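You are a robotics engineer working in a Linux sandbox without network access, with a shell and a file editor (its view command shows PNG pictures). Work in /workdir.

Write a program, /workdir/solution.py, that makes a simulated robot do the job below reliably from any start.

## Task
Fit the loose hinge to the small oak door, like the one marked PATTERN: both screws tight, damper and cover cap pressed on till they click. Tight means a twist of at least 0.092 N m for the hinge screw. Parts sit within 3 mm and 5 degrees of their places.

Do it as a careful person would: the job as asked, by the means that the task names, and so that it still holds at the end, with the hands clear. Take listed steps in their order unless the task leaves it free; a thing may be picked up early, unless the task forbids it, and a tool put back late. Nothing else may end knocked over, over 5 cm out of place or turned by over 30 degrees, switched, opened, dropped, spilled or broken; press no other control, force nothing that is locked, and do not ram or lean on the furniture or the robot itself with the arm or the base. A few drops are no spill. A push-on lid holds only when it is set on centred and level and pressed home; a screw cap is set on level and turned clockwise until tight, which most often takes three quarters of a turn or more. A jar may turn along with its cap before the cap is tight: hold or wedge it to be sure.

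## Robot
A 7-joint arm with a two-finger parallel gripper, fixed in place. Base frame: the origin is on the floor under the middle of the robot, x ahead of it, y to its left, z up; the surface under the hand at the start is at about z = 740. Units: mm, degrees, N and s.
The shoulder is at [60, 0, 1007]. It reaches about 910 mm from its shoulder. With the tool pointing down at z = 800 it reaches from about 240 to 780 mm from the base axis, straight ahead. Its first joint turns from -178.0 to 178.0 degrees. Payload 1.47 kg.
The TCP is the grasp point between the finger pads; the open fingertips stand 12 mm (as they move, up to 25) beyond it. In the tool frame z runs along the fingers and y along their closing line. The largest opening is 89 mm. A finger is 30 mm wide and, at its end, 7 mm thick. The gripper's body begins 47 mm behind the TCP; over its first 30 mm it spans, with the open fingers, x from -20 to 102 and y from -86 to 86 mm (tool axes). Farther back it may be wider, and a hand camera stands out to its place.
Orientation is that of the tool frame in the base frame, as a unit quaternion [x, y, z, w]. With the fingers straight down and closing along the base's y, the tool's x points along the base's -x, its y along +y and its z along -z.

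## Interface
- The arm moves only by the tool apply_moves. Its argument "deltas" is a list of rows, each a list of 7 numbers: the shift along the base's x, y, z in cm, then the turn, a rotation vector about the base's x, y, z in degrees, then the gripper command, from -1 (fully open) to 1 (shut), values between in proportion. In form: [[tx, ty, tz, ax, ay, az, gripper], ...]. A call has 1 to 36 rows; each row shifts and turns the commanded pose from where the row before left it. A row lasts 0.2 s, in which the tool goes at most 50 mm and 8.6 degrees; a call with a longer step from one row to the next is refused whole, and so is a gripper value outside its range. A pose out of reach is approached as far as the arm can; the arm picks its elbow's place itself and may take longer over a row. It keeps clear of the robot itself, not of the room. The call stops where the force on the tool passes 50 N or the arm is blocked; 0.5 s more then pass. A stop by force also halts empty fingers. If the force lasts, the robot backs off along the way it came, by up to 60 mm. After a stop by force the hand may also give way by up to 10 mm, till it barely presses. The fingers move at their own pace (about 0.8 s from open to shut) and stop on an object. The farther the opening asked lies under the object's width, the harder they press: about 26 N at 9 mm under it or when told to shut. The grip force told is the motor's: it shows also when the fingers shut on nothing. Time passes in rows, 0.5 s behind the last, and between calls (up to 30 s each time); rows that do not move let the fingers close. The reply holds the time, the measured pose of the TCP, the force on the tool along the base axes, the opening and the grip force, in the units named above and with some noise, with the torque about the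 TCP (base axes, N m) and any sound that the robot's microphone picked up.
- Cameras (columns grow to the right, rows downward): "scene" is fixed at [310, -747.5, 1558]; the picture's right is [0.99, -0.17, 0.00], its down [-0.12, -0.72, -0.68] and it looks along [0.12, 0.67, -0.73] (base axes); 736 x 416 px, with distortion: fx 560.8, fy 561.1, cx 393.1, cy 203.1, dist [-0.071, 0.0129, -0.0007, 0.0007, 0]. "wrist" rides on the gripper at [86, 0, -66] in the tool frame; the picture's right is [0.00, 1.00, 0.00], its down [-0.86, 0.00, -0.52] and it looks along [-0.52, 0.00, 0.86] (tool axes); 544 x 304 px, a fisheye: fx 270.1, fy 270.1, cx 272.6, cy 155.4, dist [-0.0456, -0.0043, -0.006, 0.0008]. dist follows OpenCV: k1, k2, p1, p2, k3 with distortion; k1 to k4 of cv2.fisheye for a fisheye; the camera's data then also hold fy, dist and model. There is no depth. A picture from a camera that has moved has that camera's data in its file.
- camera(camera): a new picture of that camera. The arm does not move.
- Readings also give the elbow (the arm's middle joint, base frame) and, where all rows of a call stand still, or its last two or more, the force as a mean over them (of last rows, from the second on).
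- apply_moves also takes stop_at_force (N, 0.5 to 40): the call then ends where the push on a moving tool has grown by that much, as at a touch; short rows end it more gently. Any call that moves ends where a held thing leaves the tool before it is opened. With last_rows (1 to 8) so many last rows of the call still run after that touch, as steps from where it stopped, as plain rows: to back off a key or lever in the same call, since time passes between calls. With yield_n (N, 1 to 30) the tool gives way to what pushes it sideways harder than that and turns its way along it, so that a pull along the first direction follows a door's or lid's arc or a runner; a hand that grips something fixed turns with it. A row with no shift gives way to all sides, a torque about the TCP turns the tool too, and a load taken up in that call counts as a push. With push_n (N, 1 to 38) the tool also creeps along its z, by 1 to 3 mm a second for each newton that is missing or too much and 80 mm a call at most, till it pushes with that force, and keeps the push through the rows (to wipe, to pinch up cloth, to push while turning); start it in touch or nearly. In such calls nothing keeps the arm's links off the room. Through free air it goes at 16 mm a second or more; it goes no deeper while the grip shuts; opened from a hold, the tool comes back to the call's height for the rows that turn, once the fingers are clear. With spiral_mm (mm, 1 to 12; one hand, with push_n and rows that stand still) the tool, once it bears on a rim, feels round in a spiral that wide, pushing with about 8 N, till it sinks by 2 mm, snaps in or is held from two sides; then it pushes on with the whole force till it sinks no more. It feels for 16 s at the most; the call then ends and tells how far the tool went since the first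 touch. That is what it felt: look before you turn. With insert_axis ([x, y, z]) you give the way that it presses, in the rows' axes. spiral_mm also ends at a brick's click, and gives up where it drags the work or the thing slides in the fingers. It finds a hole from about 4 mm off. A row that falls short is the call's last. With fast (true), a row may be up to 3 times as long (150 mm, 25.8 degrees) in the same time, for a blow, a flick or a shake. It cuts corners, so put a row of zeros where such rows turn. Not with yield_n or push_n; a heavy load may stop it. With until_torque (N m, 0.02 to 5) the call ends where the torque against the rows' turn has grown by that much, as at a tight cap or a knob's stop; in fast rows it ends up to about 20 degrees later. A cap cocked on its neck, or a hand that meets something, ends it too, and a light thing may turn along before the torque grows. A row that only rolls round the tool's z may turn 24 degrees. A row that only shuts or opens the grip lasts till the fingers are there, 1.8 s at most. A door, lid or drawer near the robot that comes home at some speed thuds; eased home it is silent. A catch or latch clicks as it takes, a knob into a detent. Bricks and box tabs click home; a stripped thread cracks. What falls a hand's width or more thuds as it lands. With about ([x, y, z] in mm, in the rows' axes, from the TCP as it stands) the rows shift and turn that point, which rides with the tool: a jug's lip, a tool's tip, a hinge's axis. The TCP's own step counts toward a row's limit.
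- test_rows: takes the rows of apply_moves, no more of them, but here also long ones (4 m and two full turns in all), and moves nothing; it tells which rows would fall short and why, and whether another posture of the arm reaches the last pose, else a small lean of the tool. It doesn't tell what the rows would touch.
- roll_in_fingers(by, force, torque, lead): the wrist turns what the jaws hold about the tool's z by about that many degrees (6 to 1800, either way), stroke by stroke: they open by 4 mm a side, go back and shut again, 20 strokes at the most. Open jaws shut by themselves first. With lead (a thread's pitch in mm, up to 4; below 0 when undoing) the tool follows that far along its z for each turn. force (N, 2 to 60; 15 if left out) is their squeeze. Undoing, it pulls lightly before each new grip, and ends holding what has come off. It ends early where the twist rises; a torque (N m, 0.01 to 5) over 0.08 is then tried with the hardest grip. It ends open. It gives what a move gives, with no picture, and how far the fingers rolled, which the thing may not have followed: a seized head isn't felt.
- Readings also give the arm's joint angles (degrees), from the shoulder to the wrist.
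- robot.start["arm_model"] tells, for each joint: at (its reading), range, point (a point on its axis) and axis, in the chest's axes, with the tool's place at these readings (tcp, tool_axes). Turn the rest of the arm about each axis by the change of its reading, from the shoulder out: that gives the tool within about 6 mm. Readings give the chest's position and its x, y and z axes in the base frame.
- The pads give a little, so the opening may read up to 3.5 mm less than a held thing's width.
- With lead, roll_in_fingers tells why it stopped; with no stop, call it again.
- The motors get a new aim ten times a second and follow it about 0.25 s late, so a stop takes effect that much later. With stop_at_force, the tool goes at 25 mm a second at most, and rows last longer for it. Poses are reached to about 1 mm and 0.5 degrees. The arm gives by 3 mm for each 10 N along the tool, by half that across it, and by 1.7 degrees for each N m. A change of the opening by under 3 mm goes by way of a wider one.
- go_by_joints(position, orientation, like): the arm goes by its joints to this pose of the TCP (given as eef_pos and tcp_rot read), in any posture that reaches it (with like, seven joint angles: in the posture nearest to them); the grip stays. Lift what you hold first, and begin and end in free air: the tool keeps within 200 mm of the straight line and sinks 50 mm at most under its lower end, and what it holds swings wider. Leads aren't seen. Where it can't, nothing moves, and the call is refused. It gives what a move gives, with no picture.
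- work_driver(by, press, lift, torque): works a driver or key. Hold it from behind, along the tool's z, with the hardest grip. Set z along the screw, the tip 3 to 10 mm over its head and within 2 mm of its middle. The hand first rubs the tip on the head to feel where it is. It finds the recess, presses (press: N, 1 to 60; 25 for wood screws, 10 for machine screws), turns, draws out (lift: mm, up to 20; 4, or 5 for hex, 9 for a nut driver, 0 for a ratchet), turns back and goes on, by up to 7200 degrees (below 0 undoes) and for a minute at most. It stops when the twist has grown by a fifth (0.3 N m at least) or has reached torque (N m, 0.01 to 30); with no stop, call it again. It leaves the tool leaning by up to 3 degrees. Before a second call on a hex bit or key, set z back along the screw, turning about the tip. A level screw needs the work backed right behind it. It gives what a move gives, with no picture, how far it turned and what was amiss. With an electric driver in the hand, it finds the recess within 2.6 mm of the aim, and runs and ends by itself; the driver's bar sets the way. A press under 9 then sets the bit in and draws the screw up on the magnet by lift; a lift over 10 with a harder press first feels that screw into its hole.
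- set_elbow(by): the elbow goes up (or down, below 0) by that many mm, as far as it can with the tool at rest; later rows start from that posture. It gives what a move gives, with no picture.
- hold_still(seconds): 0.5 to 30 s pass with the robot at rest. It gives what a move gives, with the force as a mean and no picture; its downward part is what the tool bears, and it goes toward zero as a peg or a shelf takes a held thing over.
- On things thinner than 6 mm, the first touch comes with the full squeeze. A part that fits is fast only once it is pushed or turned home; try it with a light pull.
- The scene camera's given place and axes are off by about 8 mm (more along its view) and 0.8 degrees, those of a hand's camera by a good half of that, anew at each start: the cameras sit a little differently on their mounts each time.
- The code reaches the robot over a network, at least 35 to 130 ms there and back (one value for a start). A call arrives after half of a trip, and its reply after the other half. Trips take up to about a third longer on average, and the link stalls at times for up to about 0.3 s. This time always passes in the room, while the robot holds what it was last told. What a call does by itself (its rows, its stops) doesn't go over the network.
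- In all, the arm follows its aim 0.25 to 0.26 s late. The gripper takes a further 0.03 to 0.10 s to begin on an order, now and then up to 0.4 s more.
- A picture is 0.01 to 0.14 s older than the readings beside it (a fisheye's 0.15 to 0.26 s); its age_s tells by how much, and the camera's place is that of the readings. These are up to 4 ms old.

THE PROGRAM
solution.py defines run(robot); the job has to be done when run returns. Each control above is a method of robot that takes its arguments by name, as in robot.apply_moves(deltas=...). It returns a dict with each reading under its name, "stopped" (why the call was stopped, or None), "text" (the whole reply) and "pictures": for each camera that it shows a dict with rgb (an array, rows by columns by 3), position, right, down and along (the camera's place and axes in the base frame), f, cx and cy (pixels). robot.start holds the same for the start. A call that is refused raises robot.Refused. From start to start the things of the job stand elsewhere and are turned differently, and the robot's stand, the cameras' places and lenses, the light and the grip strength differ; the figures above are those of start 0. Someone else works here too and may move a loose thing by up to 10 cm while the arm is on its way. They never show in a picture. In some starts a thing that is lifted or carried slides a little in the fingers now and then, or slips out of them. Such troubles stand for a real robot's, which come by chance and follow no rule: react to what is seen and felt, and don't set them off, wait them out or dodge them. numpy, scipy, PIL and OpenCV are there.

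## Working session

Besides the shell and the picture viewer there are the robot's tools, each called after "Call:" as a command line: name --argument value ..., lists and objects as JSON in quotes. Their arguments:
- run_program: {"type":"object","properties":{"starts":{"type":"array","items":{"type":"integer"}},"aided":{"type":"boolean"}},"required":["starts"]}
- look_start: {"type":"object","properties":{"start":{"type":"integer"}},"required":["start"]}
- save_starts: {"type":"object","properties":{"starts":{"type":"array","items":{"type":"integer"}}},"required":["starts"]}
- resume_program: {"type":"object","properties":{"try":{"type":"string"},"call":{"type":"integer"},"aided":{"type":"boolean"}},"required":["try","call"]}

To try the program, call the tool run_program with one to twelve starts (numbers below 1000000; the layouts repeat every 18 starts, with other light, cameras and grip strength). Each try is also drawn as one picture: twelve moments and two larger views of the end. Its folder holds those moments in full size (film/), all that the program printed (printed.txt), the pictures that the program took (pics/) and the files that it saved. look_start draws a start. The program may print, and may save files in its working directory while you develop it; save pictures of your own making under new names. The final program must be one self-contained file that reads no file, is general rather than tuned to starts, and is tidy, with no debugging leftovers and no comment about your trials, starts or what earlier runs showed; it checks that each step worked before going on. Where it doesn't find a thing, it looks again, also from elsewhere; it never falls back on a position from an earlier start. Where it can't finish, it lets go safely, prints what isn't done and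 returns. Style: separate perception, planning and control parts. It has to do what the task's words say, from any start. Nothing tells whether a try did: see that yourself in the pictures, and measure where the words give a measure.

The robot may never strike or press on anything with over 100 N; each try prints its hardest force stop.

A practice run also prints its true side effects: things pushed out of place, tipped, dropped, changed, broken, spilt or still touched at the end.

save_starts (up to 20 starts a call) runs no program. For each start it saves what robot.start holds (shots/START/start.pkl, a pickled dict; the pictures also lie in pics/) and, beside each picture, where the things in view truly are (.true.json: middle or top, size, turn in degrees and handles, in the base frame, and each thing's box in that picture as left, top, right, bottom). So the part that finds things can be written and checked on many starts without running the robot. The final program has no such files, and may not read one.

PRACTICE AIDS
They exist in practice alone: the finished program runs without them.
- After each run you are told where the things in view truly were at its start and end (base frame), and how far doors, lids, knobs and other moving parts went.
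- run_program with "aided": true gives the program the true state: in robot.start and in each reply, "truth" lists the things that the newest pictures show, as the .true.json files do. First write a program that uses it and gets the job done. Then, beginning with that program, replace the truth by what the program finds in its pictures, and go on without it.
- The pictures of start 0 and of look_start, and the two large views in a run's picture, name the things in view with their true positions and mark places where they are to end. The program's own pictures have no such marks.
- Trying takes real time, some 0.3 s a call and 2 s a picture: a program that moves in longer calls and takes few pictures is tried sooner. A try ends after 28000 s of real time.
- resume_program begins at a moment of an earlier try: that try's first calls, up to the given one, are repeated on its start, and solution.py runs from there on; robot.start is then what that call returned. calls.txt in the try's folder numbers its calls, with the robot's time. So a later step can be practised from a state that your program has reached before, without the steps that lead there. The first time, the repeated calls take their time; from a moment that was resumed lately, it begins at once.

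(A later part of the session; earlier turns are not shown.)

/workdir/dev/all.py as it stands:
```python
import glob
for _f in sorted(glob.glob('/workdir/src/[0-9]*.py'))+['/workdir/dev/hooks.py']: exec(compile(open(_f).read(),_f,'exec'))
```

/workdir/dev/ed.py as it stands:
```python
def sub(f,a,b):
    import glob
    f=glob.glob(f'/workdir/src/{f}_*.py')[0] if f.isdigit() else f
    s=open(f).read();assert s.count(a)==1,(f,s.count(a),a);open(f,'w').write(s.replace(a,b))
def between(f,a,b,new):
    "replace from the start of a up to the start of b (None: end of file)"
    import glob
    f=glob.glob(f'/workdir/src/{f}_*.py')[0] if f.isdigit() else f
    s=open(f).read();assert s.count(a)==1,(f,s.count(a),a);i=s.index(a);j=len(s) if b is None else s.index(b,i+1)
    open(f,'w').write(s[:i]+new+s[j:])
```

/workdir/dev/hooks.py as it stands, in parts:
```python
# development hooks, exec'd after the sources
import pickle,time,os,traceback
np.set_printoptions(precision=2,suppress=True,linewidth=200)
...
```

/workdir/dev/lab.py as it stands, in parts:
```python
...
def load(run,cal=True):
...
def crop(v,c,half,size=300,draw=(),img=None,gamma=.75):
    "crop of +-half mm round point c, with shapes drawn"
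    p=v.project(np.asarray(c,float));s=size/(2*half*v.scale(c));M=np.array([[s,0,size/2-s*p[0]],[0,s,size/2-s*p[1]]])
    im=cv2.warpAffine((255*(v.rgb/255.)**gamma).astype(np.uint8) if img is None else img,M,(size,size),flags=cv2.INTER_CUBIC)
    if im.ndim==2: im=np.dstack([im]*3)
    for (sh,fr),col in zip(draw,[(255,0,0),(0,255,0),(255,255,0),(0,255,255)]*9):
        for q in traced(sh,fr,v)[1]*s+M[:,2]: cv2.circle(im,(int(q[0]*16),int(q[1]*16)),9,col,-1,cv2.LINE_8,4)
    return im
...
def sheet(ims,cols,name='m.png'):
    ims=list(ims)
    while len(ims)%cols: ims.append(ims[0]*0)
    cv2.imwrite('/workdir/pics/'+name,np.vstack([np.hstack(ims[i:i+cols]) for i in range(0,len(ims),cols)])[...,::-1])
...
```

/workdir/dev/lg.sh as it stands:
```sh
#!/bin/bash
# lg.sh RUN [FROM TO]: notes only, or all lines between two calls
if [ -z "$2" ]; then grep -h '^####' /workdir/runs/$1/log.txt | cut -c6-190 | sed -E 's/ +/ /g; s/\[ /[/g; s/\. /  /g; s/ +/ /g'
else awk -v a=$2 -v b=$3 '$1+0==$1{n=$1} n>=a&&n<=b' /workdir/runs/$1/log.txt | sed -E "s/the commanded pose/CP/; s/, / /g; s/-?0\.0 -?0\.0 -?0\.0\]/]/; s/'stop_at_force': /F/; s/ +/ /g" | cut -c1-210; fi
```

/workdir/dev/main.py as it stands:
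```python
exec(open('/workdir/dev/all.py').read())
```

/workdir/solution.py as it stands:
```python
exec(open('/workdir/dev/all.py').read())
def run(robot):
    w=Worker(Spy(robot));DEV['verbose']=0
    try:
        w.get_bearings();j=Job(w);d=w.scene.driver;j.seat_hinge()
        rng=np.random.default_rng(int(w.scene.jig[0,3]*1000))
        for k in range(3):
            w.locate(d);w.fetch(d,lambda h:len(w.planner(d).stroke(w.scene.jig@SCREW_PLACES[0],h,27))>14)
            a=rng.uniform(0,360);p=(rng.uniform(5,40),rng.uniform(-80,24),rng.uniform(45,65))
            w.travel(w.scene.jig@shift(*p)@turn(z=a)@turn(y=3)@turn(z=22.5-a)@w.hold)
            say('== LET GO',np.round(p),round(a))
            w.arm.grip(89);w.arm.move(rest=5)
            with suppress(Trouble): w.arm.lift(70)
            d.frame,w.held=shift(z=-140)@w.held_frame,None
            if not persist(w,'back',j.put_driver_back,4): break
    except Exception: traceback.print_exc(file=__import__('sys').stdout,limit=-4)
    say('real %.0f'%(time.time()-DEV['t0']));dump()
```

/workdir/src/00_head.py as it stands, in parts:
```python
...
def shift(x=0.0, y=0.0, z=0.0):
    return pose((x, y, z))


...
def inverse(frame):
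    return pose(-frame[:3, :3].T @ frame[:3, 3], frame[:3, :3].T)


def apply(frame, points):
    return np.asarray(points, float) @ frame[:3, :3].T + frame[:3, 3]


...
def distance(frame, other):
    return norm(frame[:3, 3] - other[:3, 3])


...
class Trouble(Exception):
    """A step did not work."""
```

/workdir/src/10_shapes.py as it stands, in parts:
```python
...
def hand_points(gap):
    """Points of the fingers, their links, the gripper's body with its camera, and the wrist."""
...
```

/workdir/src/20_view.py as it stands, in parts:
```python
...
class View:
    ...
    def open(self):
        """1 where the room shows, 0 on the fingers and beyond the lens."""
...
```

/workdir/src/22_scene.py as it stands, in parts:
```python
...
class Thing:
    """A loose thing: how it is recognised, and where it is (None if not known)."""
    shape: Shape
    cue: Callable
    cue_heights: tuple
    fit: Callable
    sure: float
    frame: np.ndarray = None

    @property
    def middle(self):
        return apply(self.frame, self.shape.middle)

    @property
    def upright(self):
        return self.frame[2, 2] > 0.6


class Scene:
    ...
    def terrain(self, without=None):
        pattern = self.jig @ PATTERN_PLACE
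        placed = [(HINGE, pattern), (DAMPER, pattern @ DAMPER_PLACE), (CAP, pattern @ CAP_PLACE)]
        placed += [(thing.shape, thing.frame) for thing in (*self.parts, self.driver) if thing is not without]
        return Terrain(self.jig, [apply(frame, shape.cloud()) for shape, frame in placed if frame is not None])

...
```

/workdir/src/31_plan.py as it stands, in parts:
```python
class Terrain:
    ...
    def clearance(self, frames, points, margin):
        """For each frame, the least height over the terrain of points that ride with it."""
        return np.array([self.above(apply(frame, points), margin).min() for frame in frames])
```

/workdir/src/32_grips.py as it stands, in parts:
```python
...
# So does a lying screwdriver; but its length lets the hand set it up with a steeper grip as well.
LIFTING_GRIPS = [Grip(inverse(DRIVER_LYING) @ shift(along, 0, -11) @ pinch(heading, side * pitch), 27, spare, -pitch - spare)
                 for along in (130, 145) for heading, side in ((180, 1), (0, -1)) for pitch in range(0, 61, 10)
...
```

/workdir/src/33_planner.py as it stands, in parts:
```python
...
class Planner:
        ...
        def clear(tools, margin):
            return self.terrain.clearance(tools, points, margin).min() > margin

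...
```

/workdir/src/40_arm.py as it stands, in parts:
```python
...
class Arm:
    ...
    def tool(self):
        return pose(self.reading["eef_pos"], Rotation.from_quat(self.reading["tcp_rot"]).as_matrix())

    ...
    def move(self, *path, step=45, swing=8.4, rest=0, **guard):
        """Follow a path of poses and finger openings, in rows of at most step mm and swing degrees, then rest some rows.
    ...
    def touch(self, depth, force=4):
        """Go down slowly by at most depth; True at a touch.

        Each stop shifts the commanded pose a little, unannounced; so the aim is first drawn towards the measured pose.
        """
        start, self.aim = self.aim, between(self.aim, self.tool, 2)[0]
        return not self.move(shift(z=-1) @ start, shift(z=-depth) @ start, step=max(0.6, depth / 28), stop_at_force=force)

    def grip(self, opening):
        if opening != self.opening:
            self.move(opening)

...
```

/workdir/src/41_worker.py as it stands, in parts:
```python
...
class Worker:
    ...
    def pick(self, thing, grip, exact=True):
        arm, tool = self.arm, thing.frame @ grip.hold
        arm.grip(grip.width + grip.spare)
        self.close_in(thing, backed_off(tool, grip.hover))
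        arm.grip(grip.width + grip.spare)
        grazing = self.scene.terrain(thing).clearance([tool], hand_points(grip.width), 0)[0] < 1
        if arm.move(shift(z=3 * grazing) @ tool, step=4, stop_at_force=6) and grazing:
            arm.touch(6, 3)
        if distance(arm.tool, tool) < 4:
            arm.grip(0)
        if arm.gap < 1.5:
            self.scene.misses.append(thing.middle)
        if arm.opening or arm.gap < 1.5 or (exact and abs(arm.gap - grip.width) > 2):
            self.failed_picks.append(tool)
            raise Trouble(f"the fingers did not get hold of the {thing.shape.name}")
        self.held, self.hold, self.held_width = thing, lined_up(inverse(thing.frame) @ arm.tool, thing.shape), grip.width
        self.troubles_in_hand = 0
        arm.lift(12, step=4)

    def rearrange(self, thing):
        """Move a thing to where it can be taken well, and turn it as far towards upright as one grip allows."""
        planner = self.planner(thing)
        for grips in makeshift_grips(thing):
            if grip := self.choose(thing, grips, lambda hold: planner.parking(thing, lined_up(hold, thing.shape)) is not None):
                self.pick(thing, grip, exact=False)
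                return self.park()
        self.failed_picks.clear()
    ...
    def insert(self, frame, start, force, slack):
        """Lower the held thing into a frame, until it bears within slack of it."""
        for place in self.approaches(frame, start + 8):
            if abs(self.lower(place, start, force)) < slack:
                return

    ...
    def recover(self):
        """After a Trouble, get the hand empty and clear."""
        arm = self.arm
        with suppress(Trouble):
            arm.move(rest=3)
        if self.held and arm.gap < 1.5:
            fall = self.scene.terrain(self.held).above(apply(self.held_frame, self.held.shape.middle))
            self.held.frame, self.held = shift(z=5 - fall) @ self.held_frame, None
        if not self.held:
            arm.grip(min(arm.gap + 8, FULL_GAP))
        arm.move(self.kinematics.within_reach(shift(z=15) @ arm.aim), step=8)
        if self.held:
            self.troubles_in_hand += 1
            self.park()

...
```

```bash
cd /workdir && dev/lg.sh 028_start15 204 212; dev/lg.sh 028_start15 248 253;dev/lg.sh 028_start15 289 293; dev/lg.sh 028_start15 340 345;  dev/lg.sh 028_start13 142 150; dev/lg.sh 028_start13 160 170; dev/lg.sh 028_start13 201 210; python - <<'E'
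exec(open('dev/lab.py').read())
ims=[]
V,jig=load(f'runs/028_start15')
for v in V:
    if v.p['call'] in(206,222,248):
        fr=v.p['frames'][-1];ims.append(crop(v,apply(fr,DRIVER.middle),100,400,[(DRIVER,fr),(JIG,jig)]))
V,jig=load(f'runs/028_start13')
for v in V:
    if 'held' in v.p and 140<v.p['call']<210:
        fr=v.tool@inverse(v.p['hold']);ims.append(crop(v,apply(fr,DRIVER.middle),100,400,[(DRIVER,fr),(JIG,jig)]))
sheet(ims,3)
E
```

```text
204 334.5 go_by 1 [0 0 0 0 0 0] -> [-19.8 -80.9 71.1] hd 2 F [0.6 0.5 0.3] Mz -0.01 gap 18.3 q [-25 63 -1 49 -4 57 -70] 
205 335.3 apply 1 [0.0 0.0 0.0 ] -> [-19.8 -80.8 71.4] hd 2 F [-0.12 0.14 0.08] Mz 0.02 gap 18.3 q [-25 63 -1 49 -4 57 -70] 
#### [206] shows screwdriver True 0.90 mid [ 27.8 -91.8 14.3] true [ 27. -91.1 12.5] yaw -89 tilt 90
207 337.6 apply 8 [4.8 -4.6 -31.3 ] {F6} -> [-19.6 -88.1 39.7] hd 2 F [0.2 0.4 0.1] Mz 0.01 gap 18.3 q [-25 69 -1 44 -4 57 -70] 
208 338.6 apply 1 [0.0 0.0 0.0 ] -> [-19.4 -87.9 39.4] hd 2 F [0.01 0.13 -0.11] Mz -0.01 gap 0.0 q [-25 69 -1 44 -4 57 -70] 
#### While trying to back: the fingers did not get hold of the screwdriver.
209 339.7 apply 3 [0.0 0.0 0.0 ] -> [-19.4 -87.9 39.4] hd 2 F [0.2 0.18 0.11] Mz 0.02 gap 0.0 q [-25 68 -1 44 -4 57 -70] 
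210 340.7 apply 1 [0.0 0.0 0.0 ] -> [-19.4 -87.9 39.3] hd 2 F [-0.09 0.08 0.2] Mz 0.01 gap 7.9 q [-25 68 -1 44 -4 57 -70] 
211 341.7 apply 2 [0.0 0.0 15.0 ] -> [-19.6 -87.4 54.5] hd 2 F [-0.8 -0.6 0.6] Mz 0.0 gap 7.9 q [-25 67 -1 44 -4 58 -70] 
212 342.8 apply 1 [0.0 0.0 25.0 ] -> [-18.0 -88.3 80.3] hd 2 F [-0.4 -0.5 0.7] Mz -0.01 gap 7.9 q [-25 66 0 43 -4 60 -70] 
249 433.7 apply 8 [4.8 -4.6 -31.3 ] {F6} -> [-19.1 -87.4 40.0] hd -179 F [-0.4 0.3 -0.6] Mz -0.01 gap 17.6 q [-25 69 -1 43 -6 57 111] 
250 434.9 apply 1 [0.0 0.0 0.0 ] -> [-18.9 -87.2 39.9] hd -179 F [0.07 -0.16 -0.09] Mz -0.05 gap 0.0 q [-25 69 -1 44 -6 57 111] 
#### While trying to back: the fingers did not get hold of the screwdriver.
251 436.2 apply 3 [0.0 0.0 0.0 ] -> [-18.9 -87.2 39.9] hd -179 F [0.18 -0.03 0.11] Mz 0.01 gap 0.0 q [-25 69 -1 44 -6 57 111] 
252 437.1 apply 1 [0.0 0.0 0.0 ] -> [-19.0 -87.3 39.9] hd -179 F [-0.07 -0.1 0.18] Mz 0.02 gap 8.1 q [-25 69 -1 44 -6 57 111] 
253 438.2 apply 2 [0.0 0.0 15.0 ] -> [-19.6 -88.7 54.9] hd -179 F [-0.1 0.7 0.1] Mz 0.02 gap 8.1 q [-25 68 -1 42 -5 59 111] 
290 533.7 apply 8 [4.6 -4.7 -31.3 ] {F6} -> [-19.1 -89.0 42.4] hd 0 F [0.0 -0.2 0.7] Mz 0.01 gap 18.2 q [-29 64 2 52 4 50 -75] 
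291 534.9 apply 1 [0.0 0.0 0.0 ] -> [-18.9 -89.1 42.7] hd 0 F [0.12 -0.14 -0.02] Mz -0.02 gap 0.1 q [-29 64 2 52 4 50 -75] 
#### While trying to back: the fingers did not get hold of the screwdriver.
292 536.1 apply 3 [0.0 0.0 0.0 ] -> [-18.9 -89.1 42.8] hd 0 F [-0.13 -0.01 0.06] Mz 0.03 gap 0.1 q [-29 64 2 52 4 50 -75] 
293 537.1 apply 1 [0.0 0.0 0.0 ] -> [-18.9 -89.1 42.7] hd 0 F [0.15 0.25 0.29] Mz 0.02 gap 7.9 q [-29 64 2 52 4 50 -75] 
341 656.6 apply 8 [4.6 -4.7 -31.3 ] {F6} -> [-20.8 -87.9 41.3] hd -180 F [0.4 0.3 -0.7] Mz -0.03 gap 17.6 q [-28 64 1 54 7 49 103] 
342 658.0 apply 1 [0.0 0.0 0.0 ] -> [-20.8 -87.9 41.3] hd -180 F [0.3 -0.16 0.24] Mz 0.01 gap 0.0 q [-28 64 1 54 7 49 103] ['stopped in row 1: the held thing left the tool; CP is now the measured one']
#### While trying to back: it slipped out of the fingers.
#### [342] real 649
143 232.0 apply 8 [0.0 0.0 -32.0 ] {F6} -> [-123.9 115.1 27.2] hd -66 F [0.2 0.5 -0.7] Mz 0.01 gap 35.2 q [-25 20 -2 129 1 32 39] 
144 233.2 apply 1 [0.0 0.0 0.0 ] -> [-124.0 115.6 27.2] hd -66 F [-0.01 -0.11 0.05] Mz 0.01 gap 26.7 q [-25 20 -2 129 1 32 39] 
145 234.5 apply 3 [0.0 0.0 12.0 ] -> [-122.9 115.8 40.1] hd -66 F [0.1 -0.3 -1.7] Mz 0.01 gap 26.7 q [-25 18 -2 128 1 34 39] 
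146 241.3 apply 30 [146.7 -251.2 179.4 -0.8 -114.9 38.2] -> [23.1 -137.6 218.4] hd 22 F [0.5 0.0 0.0] Mz -0.05 gap 26.7 q [-80 60 38 73 68 63 -124] 
147 242.2 apply 1 [0.0 0.0 0.0 ] -> [23.1 -137.4 218.5] hd 22 F [-0.16 -0.01 -0.8] Mz 0.02 gap 26.7 q [-80 60 38 73 68 63 -123] 
#### [148] shows screwdriver True 0.55 mid [ 35. -132.2 160.1] true [ 38.8 -131. 157.8] yaw -135 tilt 2
149 243.3 apply 2 [0.0 0.0 -8.0 ] {F6} -> [23.1 -136.7 211.2] hd 22 F [0.1 -0.2 -0.9] Mz 0.02 gap 26.7 q [-80 60 38 73 68 63 -124] 
150 245.0 apply 29 [0.0 0.8 -64.6 -0.0 -0.2 0.1] {F5} -> [23.5 -135.4 206.7] hd 23 F [0.0 0.0 0.6] Mz 0.0 gap 26.7 q [-79 61 38 72 68 64 -125] ['stopped in row 5: force ro']
#### [150] lower screwdriver 55.4 [ 0.91 -0.21] 
160 255.5 apply 1 [-0.1 1.8 0.0 ] {F6} -> [22.9 -134.3 210.7] hd 23 F [0.2 0.6 -0.5] Mz 0.0 gap 26.7 q [-80 61 38 73 68 64 -125] 
161 257.1 apply 29 [0.3 0.1 -64.4 0.0 0.1 -0.1] {F5} -> [23.8 -133.3 209.6] hd 22 F [-0.5 0.9 0.7] Mz -0.02 gap 26.7 q [-80 60 38 73 68 64 -124] ['stopped in row 5: force ro']
#### [161] lower screwdriver 58.3 [0.67 1.5 ] 
162 261.1 apply 16 [-29.4 221.5 -8.8 -0.1 0.0 0.0] -> [-6.2 87.0 200.4] hd 23 F [-0.2 0.2 -0.1] Mz 0.0 gap 26.7 q [-91 37 52 122 95 55 -154] 
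163 261.9 apply 1 [0.0 0.0 0.0 ] -> [-6.1 86.7 200.3] hd 23 F [0.02 -0.06 -0.51] Mz 0.02 gap 26.7 q [-91 37 52 122 95 55 -154] 
165 265.2 apply 29 [0.1 0.3 -54.8 0.0 -0.1 -0.0] {F3} -> [-5.6 86.9 182.9] hd 23 F [0.3 -0.4 0.1] Mz 0.01 gap 26.7 q [-90 40 51 121 94 54 -156] ['stopped in row 12: force r']
#### [165] hold screwdriver change [ 3.9 0. -7.1 -0. -1. 0. ] mid [ 8.3 92.8 134.8] true [ 10.8 94. 134.8] yaw -135 tilt 3
166 266.4 apply 1 [0.0 0.0 10.0 ] -> [-6.7 87.9 192.4] hd 23 F [-0.2 0.1 -0.8] Mz 0.01 gap 26.7 q [-91 38 52 122 94 54 -154] 
167 270.1 apply 15 [27.9 -223.0 33.7 -0.3 1.0 0.0] -> [20.4 -135.1 226.2] hd 23 F [-0.2 0.0 -0.5] Mz -0.01 gap 26.7 q [-79 57 35 74 70 65 -124] 
168 271.1 apply 2 [0.0 0.0 -8.0 ] {F6} -> [21.3 -135.0 219.1] hd 23 F [0.3 0.3 -0.3] Mz -0.02 gap 26.7 q [-78 58 35 73 70 65 -124] 
169 273.1 apply 29 [0.3 -0.3 -64.9 0.0 -0.1 0.0] {F5} -> [21.7 -134.5 212.2] hd 23 F [0.3 -0.3 0.2] Mz -0.02 gap 26.7 q [-78 59 35 73 70 65 -124] ['stopped in row 7: force ro']
#### [169] lower screwdriver 53.5 [0.23 1.01] 
170 273.9 apply 1 [0.0 0.0 6.3 ] -> [21.7 -135.5 218.2] hd 23 F [-0.2 0.3 -0.3] Mz -0.02 gap 26.7 q [-78 58 35 73 70 65 -124] 
201 311.9 apply 29 [-0.2 0.1 -64.5 ] {F5} -> [24.4 -136.6 212.3] hd 23 F [-0.7 0.5 -0.2] Mz 0.05 gap 26.7 q [-78 59 35 72 70 65 -124] ['stopped in row 7: force ro']
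#### [201] lower screwdriver 53.6 [ 1.55 -0.32] 
202 316.2 apply 18 [-30.5 223.8 -4.3 ] -> [-6.9 85.5 208.2] hd 23 F [1.1 -0.1 -1.2] Mz 0.0 gap 26.7 q [-89 33 49 122 96 57 -151] 
203 317.0 apply 1 [0.0 0.0 0.0 ] -> [-6.6 85.2 208.2] hd 23 F [-0.39 0.13 -0.54] Mz -0.01 gap 26.7 q [-89 33 49 122 96 57 -151] 
205 321.0 apply 29 [-0.3 0.8 -55.1 -0.0 -0.1 -0.2] {F3} -> [-6.4 87.0 183.2] hd 23 F [0.1 1.2 1.7] Mz 0.02 gap 26.7 q [-87 36 47 122 96 56 -155] ['stopped in row 16: force r']
#### [205] hold screwdriver change [ 0.2 0. -0. 0. 0. 0. ] mid [ 6.7 91.1 142.4] true [ 8.8 92. 142.8] yaw -135 tilt 1
206 322.3 apply 1 [0.0 0.0 10.0 ] -> [-7.3 87.7 193.6] hd 23 F [0.4 0.2 -0.3] Mz 0.03 gap 26.7 q [-88 35 48 122 97 57 -154] 
207 326.1 apply 15 [28.9 -222.6 33.4 ] -> [23.3 -134.1 226.0] hd 23 F [-0.2 0.0 -1.0] Mz -0.03 gap 26.7 q [-76 56 32 73 73 66 -124] 
208 327.1 apply 2 [0.0 0.0 -8.0 ] {F6} -> [22.2 -135.1 218.7] hd 23 F [0.7 -0.5 -0.4] Mz -0.04 gap 26.7 q [-76 57 32 73 73 66 -124] 
209 329.5 apply 29 [-0.2 -0.3 -64.7 0.0 -0.1 0.0] {F5} -> [21.6 -135.9 206.3] hd 23 F [0.4 0.9 -0.2] Mz 0.0 gap 26.7 q [-76 58 32 72 73 66 -125] ['stopped in row 9: force ro']
#### [209] lower screwdriver 47.6 [-0.41 -0.19] 
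210 330.3 apply 1 [0.0 0.0 12.4 ] -> [21.3 -136.2 217.3] hd 22 F [-0.4 0.0 -0.4] Mz 0.02 gap 26.7 q [-76 57 32 73 73 66 -124] 
```

View /workdir/pics/m.png

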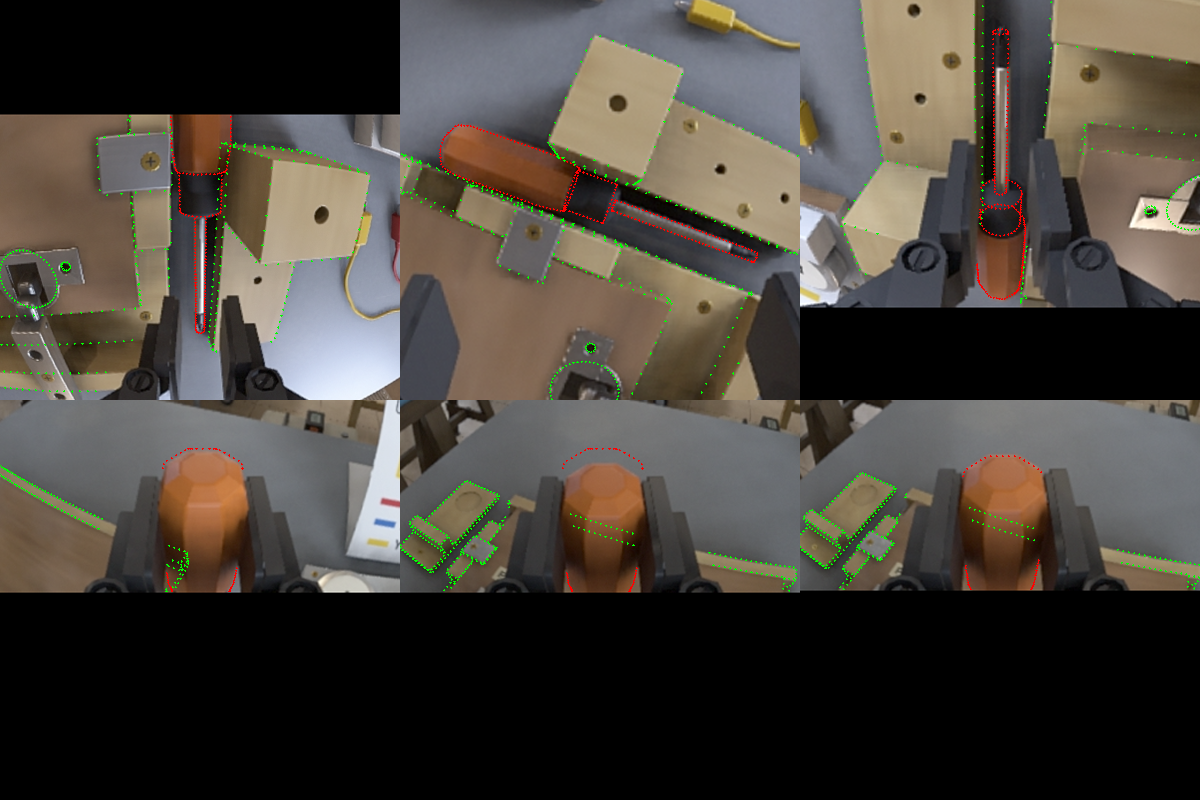

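```bash
cd /workdir && python - <<'E'
import sys;sys.path.insert(0,'dev')
from ed import *
sub('32','27, spare, -pitch - spare)','27, spare, -pitch - spare - 20 * side)')
between('41','        grazing = self','        self.held, self.hold','''        self.failed_picks.append(tool)
        grazing = self.scene.terrain(thing).clearance([tool], hand_points(grip.width), 0)[0] < (1 if exact else 3)
        if arm.move(shift(z=3 * grazing) @ tool, step=4, stop_at_force=6) and grazing:
            arm.touch(6, 3)
        if distance(arm.tool, tool) > 4:
            raise Trouble(f"the fingers did not get down to the {thing.shape.name}")
        arm.grip(0)
        if arm.empty:
            self.scene.misses.append(thing.middle)
        if arm.empty or (exact and abs(arm.gap - grip.width) > 2):
            raise Trouble(f"the fingers did not get hold of the {thing.shape.name}")
        self.failed_picks.clear()
''')
sub('41','and arm.gap < 1.5:','and arm.empty:')
sub('40','''    @property
    def angles''','''    @property
    def empty(self):
        """Whether the fingers have shut on nothing."""
        return self.gap < 1.5

    @property
    def angles''')
sub('dev/hooks.py','import pickle,','import warnings;warnings.filterwarnings("ignore",message="Gimbal")\nimport pickle,')
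E
cp dev/main.py solution.py
```

```text
(no output)
```

Call:
run_program --starts '[0,2,3,4,5,6,7,8,9,10,11,12]' --aided true

```text
start 0: the program ran to its end; ended at 1101 s after 613 calls; force stops 0; side effects: none; picture: runs/029_start0/film.png
truly, at the start (base frame, mm): loose cup hinge middle [778.0, 46.0, 752.0], turned 144.0 degrees; hinge screw middle [442.0, -249.0, 748.0], turned -101.0 degrees; hinge screw middle [452.0, -327.0, 748.0], turned 121.0 degrees; clip-on damper middle [378.0, -204.0, 750.0], turned 170.0 degrees; hinge cover cap middle [430.0, -141.0, 746.0], turned 5.0 degrees
truly, at the end (base frame, mm): loose cup hinge middle [568.0, -324.0, 776.0], turned -92.0 degrees; hinge screw middle [610.0, -349.0, 768.0], turned -169.0 degrees; hinge screw middle [611.0, -301.0, 768.0], turned 135.0 degrees; clip-on damper middle [581.0, -325.0, 795.0], turned -92.0 degrees; hinge cover cap middle [535.0, -323.0, 791.0], turned 88.0 degrees
While trying to press the cover cap on: it slipped out of the fingers.
While trying to press the cover cap on: the cover cap does not come to lie well.
While trying to press the cover cap on: it slipped out of the fingers.
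The hinge is fitted.

start 2: the program ran to its end; ended at 737 s after 490 calls; force stops 0; side effects: none; picture: runs/029_start2/film.png
truly, at the start (base frame, mm): loose cup hinge middle [690.0, 367.0, 762.0], turned -65.0 degrees; hinge screw middle [442.0, 134.0, 748.0], turned -41.0 degrees; hinge screw middle [716.0, -67.0, 743.0], turned -15.0 degrees; clip-on damper middle [480.0, 366.0, 750.0], turned -15.0 degrees; hinge cover cap middle [556.0, 391.0, 746.0], turned -169.0 degrees; orange cross screwdriver middle [639.0, -105.0, 833.0], turned 0.0 degrees; yellow plug middle [696.0, -71.0, 746.0], turned 155.0 degrees; red plug middle [613.0, -250.0, 746.0], turned -135.0 degrees; red link lead middle [555.0, -362.0, 743.0]
truly, at the end (base frame, mm): loose cup hinge middle [568.0, 26.0, 776.0], turned -92.0 degrees; hinge screw middle [716.0, -67.0, 743.0], turned -13.0 degrees; clip-on damper middle [480.0, 366.0, 750.0], turned -15.0 degrees; hinge cover cap middle [556.0, 391.0, 746.0], turned -169.0 degrees; orange cross screwdriver middle [639.0, -105.0, 833.0], turned 0.0 degrees; yellow plug middle [692.0, -70.0, 746.0], turned 155.0 degrees; red plug middle [613.0, -250.0, 746.0], turned -135.0 degrees; red link lead middle [555.0, -362.0, 743.0]
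While trying to set the second screw: the screw cannot be gripped where it is.
While trying to set the second screw: the fingers did not get down to the screw.
While trying to set the second screw: the fingers did not get down to the screw.
While trying to set the second screw: the fingers did not get down to the screw.
While trying to set the second screw: the fingers did not get down to the screw.
While trying to set the second screw: the fingers did not get down to the screw.
While trying to set the second screw: the fingers did not get down to the screw.
Not done: set the second screw, tighten the screws, put the screwdriver back, measure the fixed hinge, press the damper on, press the cover cap on.

start 3: the program ran to its end; ended at 788 s after 436 calls; force stops 0; side effects: none; picture: runs/029_start3/film.png
truly, at the start (base frame, mm): loose cup hinge middle [435.0, 267.0, 751.0], turned -104.0 degrees; hinge screw middle [642.0, 261.0, 748.0], turned -17.0 degrees; hinge screw middle [723.0, 194.0, 748.0], turned -67.0 degrees; clip-on damper middle [266.0, 617.0, 750.0], turned -149.0 degrees; hinge cover cap middle [566.0, 266.0, 746.0], turned 137.0 degrees
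truly, at the end (base frame, mm): loose cup hinge middle [676.0, 368.0, 776.0], turned 1.0 degrees; hinge screw middle [699.0, 411.0, 773.0], turned 32.0 degrees; hinge screw middle [651.0, 411.0, 771.0], turned -42.0 degrees; clip-on damper middle [266.0, 617.0, 750.0], turned -149.0 degrees; hinge cover cap middle [566.0, 266.0, 746.0], turned 137.0 degrees
While trying to set the first screw: the screw is no longer where it was.
While trying to set the second screw: the screw cannot be gripped where it is.
While trying to set the second screw: the screw cannot be gripped where it is.
While trying to set the second screw: it slipped out of the fingers.
While trying to set the second screw: it slipped out of the fingers.
While trying to set the second screw: it slipped out of the fingers.
While trying to set the second screw: it slipped out of the fingers.
While trying to set the second screw: it slipped out of the fingers.
Not done: set the second screw, tighten the screws, put the screwdriver back, measure the fixed hinge, press the damper on, press the cover cap on.

start 4: the program ran to its end; ended at 555 s after 319 calls; force stops 0; side effects: none; picture: runs/029_start4/film.png
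truly, at the start (base frame, mm): loose cup hinge middle [569.0, -128.0, 754.0], turned -9.0 degrees; hinge screw middle [480.0, -367.0, 748.0], turned 34.0 degrees; hinge screw middle [455.0, -589.0, 748.0], turned -38.0 degrees; clip-on damper middle [471.0, -433.0, 750.0], turned 8.0 degrees; hinge cover cap middle [473.0, -306.0, 746.0], turned -176.0 degrees
truly, at the end (base frame, mm): loose cup hinge middle [568.0, -374.0, 776.0], turned -92.0 degrees; hinge screw middle [611.0, -351.0, 768.0], turned 45.0 degrees; hinge screw middle [455.0, -589.0, 748.0], turned -38.0 degrees; clip-on damper middle [471.0, -433.0, 750.0], turned 8.0 degrees; hinge cover cap middle [473.0, -306.0, 746.0], turned -176.0 degrees
While trying to seat the hinge: the fingers did not get down to the hinge.
While trying to seat the hinge: it slipped out of the fingers.
While trying to seat the hinge: the fingers did not get down to the hinge.
While trying to seat the hinge: the fingers did not get down to the hinge.
While trying to set the first screw: it slipped out of the fingers.
While trying to set the first screw: it slipped out of the fingers.
While trying to set the first screw: it slipped out of the fingers.
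While trying to set the first screw: it slipped out of the fingers.
While trying to set the first screw: it slipped out of the fingers.
While trying to set the first screw: it slipped out of the fingers.
While trying to set the first screw: it slipped out of the fingers.
Not done: set the first screw, set the second screw, tighten the screws, put the screwdriver back, measure the fixed hinge, press the damper on, press the cover cap on.

start 5: the program ran to its end; ended at 586 s after 284 calls; force stops 0; side effects: none; picture: runs/029_start5/film.png
truly, at the start (base frame, mm): loose cup hinge middle [382.0, 490.0, 754.0], turned 46.0 degrees; hinge screw middle [693.0, 41.0, 748.0], turned 160.0 degrees; hinge screw middle [696.0, 85.0, 748.0], turned -101.0 degrees; clip-on damper middle [531.0, 180.0, 750.0], turned 17.0 degrees; hinge cover cap middle [428.0, 266.0, 746.0], turned -159.0 degrees; orange cross screwdriver middle [738.0, 236.0, 833.0], turned 45.0 degrees
truly, at the end (base frame, mm): loose cup hinge middle [595.0, 278.0, 776.0], turned -46.0 degrees; hinge screw middle [643.0, 291.0, 768.0], turned 125.0 degrees; hinge screw middle [609.0, 325.0, 769.0], turned -63.0 degrees; clip-on damper middle [531.0, 180.0, 750.0], turned 17.0 degrees; hinge cover cap middle [428.0, 266.0, 746.0], turned -159.0 degrees; orange cross screwdriver middle [738.0, 236.0, 833.0], turned 45.0 degrees
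While trying to set the second screw: it slipped out of the fingers.
While trying to set the second screw: it slipped out of the fingers.
While trying to set the second screw: it slipped out of the fingers.
While trying to set the second screw: it slipped out of the fingers.
While trying to set the second screw: it slipped out of the fingers.
While trying to set the second screw: it slipped out of the fingers.
While trying to set the second screw: it slipped out of the fingers.
Not done: set the second screw, tighten the screws, put the screwdriver back, measure the fixed hinge, press the damper on, press the cover cap on.

start 6: the program ran to its end; ended at 788 s after 461 calls; force stops 0; side effects: none; picture: runs/029_start6/film.png
truly, at the start (base frame, mm): loose cup hinge middle [364.0, 334.0, 751.0], turned -46.0 degrees; hinge screw middle [406.0, 136.0, 748.0], turned 110.0 degrees; hinge screw middle [610.0, 38.0, 748.0], turned -116.0 degrees; clip-on damper middle [475.0, 643.0, 750.0], turned -69.0 degrees; hinge cover cap middle [311.0, 441.0, 746.0], turned 155.0 degrees; orange cross screwdriver middle [589.0, 145.0, 833.0], turned 0.0 degrees; red link lead middle [505.0, -112.0, 743.0]; red plug middle [563.0, 0.0, 746.0], turned -135.0 degrees; yellow plug middle [562.0, 59.0, 746.0], turned -176.0 degrees
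truly, at the end (base frame, mm): loose cup hinge middle [518.0, 276.0, 776.0], turned -91.0 degrees; clip-on damper middle [531.0, 275.0, 795.0], turned -91.0 degrees; hinge cover cap middle [484.0, 276.0, 791.0], turned -91.0 degrees; orange cross screwdriver middle [591.0, 145.0, 833.0], turned 1.0 degrees; red link lead middle [505.0, -112.0, 743.0]; red plug middle [563.0, 0.0, 746.0], turned -135.0 degrees; yellow plug middle [562.0, 59.0, 746.0], turned -176.0 degrees
The hinge is fitted.

start 7: the program ran to its end; ended at 741 s after 401 calls; force stops 0; side effects: none; picture: runs/029_start7/film.png
truly, at the start (base frame, mm): loose cup hinge middle [761.0, 188.0, 751.0], turned 45.0 degrees; hinge screw middle [431.0, -199.0, 748.0], turned 139.0 degrees; clip-on damper middle [449.0, -65.0, 750.0], turned -143.0 degrees; hinge cover cap middle [524.0, 159.0, 746.0], turned -131.0 degrees
truly, at the end (base frame, mm): loose cup hinge middle [518.0, -124.0, 776.0], turned -91.0 degrees; clip-on damper middle [531.0, -124.0, 795.0], turned -91.0 degrees; hinge cover cap middle [484.0, -123.0, 791.0], turned -91.0 degrees
The hinge is fitted.

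start 8: the program ran to its end; ended at 701 s after 369 calls; force stops 0; side effects: none; picture: runs/029_start8/film.png
truly, at the start (base frame, mm): loose cup hinge middle [48.0, 646.0, 761.0], turned 170.0 degrees; hinge screw middle [281.0, 437.0, 748.0], turned 180.0 degrees; hinge screw middle [581.0, 426.0, 748.0], turned -157.0 degrees; clip-on damper middle [210.0, 484.0, 750.0], turned 27.0 degrees; hinge cover cap middle [110.0, 496.0, 746.0], turned 173.0 degrees
truly, at the end (base frame, mm): loose cup hinge middle [374.0, 568.0, 776.0], turned -1.0 degrees; hinge screw middle [351.0, 611.0, 768.0], turned -175.0 degrees; hinge screw middle [399.0, 611.0, 768.0], turned 147.0 degrees; clip-on damper middle [374.0, 581.0, 795.0], turned -1.0 degrees; hinge cover cap middle [374.0, 534.0, 791.0], turned 180.0 degrees
The hinge is fitted.

start 9: the program ran to its end; ended at 809 s after 443 calls; force stops 0; side effects: none; picture: runs/029_start9/film.png
truly, at the start (base frame, mm): loose cup hinge middle [469.0, -124.0, 751.0], turned -23.0 degrees; hinge screw middle [492.0, -454.0, 748.0], turned -72.0 degrees; hinge screw middle [440.0, -196.0, 748.0], turned 167.0 degrees; clip-on damper middle [456.0, 48.0, 750.0], turned 107.0 degrees; hinge cover cap middle [552.0, 89.0, 746.0], turned 24.0 degrees; orange cross screwdriver middle [639.0, -405.0, 833.0], turned 0.0 degrees; yellow plug middle [612.0, -491.0, 746.0], turned -176.0 degrees; red plug middle [613.0, -550.0, 746.0], turned -135.0 degrees
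truly, at the end (base frame, mm): loose cup hinge middle [568.0, -274.0, 776.0], turned -92.0 degrees; clip-on damper middle [581.0, -275.0, 795.0], turned -92.0 degrees; hinge cover cap middle [534.0, -273.0, 791.0], turned -92.0 degrees; orange cross screwdriver middle [639.0, -405.0, 833.0], turned 0.0 degrees; yellow plug middle [612.0, -491.0, 746.0], turned -176.0 degrees; red plug middle [613.0, -550.0, 746.0], turned -135.0 degrees
While trying to set the first screw: it slipped out of the fingers.
The hinge is fitted.

start 10: the program ran to its end; ended at 733 s after 389 calls; force stops 0; side effects: none; picture: runs/029_start10/film.png
truly, at the start (base frame, mm): loose cup hinge middle [352.0, -51.0, 751.0], turned -33.0 degrees; hinge screw middle [395.0, -155.0, 748.0], turned -116.0 degrees; hinge screw middle [637.0, -317.0, 748.0], turned -38.0 degrees; clip-on damper middle [417.0, 163.0, 750.0], turned -32.0 degrees; hinge cover cap middle [486.0, 184.0, 746.0], turned -177.0 degrees; orange cross screwdriver middle [589.0, -305.0, 833.0], turned 0.0 degrees; yellow plug middle [562.0, -391.0, 746.0], turned -176.0 degrees; red plug middle [563.0, -450.0, 746.0], turned -135.0 degrees; red link lead middle [505.0, -562.0, 743.0]
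truly, at the end (base frame, mm): loose cup hinge middle [518.0, -174.0, 776.0], turned -91.0 degrees; hinge screw middle [561.0, -151.0, 768.0], turned -107.0 degrees; hinge screw middle [561.0, -199.0, 768.0], turned -107.0 degrees; clip-on damper middle [531.0, -175.0, 795.0], turned -92.0 degrees; hinge cover cap middle [484.0, -174.0, 791.0], turned 88.0 degrees; orange cross screwdriver middle [589.0, -305.0, 833.0], turned 0.0 degrees; yellow plug middle [562.0, -391.0, 746.0], turned -176.0 degrees; red plug middle [563.0, -450.0, 746.0], turned -135.0 degrees; red link lead middle [505.0, -562.0, 743.0]
The hinge is fitted.

start 11: the program ran to its end; ended at 1098 s after 668 calls; force stops 0; side effects: none; picture: runs/029_start11/film.png
truly, at the start (base frame, mm): loose cup hinge middle [641.0, 53.0, 762.0], turned 30.0 degrees; hinge screw middle [561.0, -466.0, 748.0], turned 83.0 degrees; hinge screw middle [451.0, -465.0, 748.0], turned 40.0 degrees; clip-on damper middle [394.0, -200.0, 750.0], turned 167.0 degrees; hinge cover cap middle [401.0, -108.0, 746.0], turned -116.0 degrees; orange cross screwdriver middle [639.0, -405.0, 833.0], turned 0.0 degrees
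truly, at the end (base frame, mm): loose cup hinge middle [568.0, -274.0, 776.0], turned -91.0 degrees; hinge screw middle [610.0, -299.0, 768.0], turned 120.0 degrees; clip-on damper middle [581.0, -275.0, 795.0], turned -91.0 degrees; hinge cover cap middle [534.0, -274.0, 791.0], turned 89.0 degrees; orange cross screwdriver middle [639.0, -405.0, 833.0], turned 0.0 degrees
While trying to seat the hinge: it slipped out of the fingers.
While trying to set the first screw: the screw is no longer held properly.
While trying to set the second screw: the screw is no longer where it was.
While trying to set the second screw: the screw is no longer where it was.
While trying to set the second screw: the screw is no longer held properly.
The hinge is fitted.

start 12: the program ran to its end; ended at 701 s after 368 calls; force stops 0; side effects: none; picture: runs/029_start12/film.png
truly, at the start (base frame, mm): loose cup hinge middle [623.0, 222.0, 753.0], turned 28.0 degrees; hinge screw middle [397.0, -189.0, 748.0], turned 120.0 degrees; hinge screw middle [622.0, -306.0, 748.0], turned -173.0 degrees; clip-on damper middle [432.0, 8.0, 750.0], turned 148.0 degrees; hinge cover cap middle [756.0, 160.0, 746.0], turned 14.0 degrees; orange cross screwdriver middle [589.0, -255.0, 833.0], turned 0.0 degrees; yellow plug middle [562.0, -341.0, 746.0], turned -176.0 degrees; red plug middle [563.0, -400.0, 746.0], turned -135.0 degrees
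truly, at the end (base frame, mm): loose cup hinge middle [518.0, -123.0, 776.0], turned -92.0 degrees; hinge screw middle [561.0, -149.0, 768.0], turned 49.0 degrees; hinge screw middle [560.0, -101.0, 768.0], turned 66.0 degrees; clip-on damper middle [532.0, -124.0, 795.0], turned -93.0 degrees; hinge cover cap middle [485.0, -122.0, 791.0], turned 88.0 degrees; orange cross screwdriver middle [590.0, -254.0, 833.0], turned 0.0 degrees; yellow plug middle [562.0, -341.0, 746.0], turned -176.0 degrees; red plug middle [563.0, -400.0, 746.0], turned -135.0 degrees
The hinge is fitted.
```

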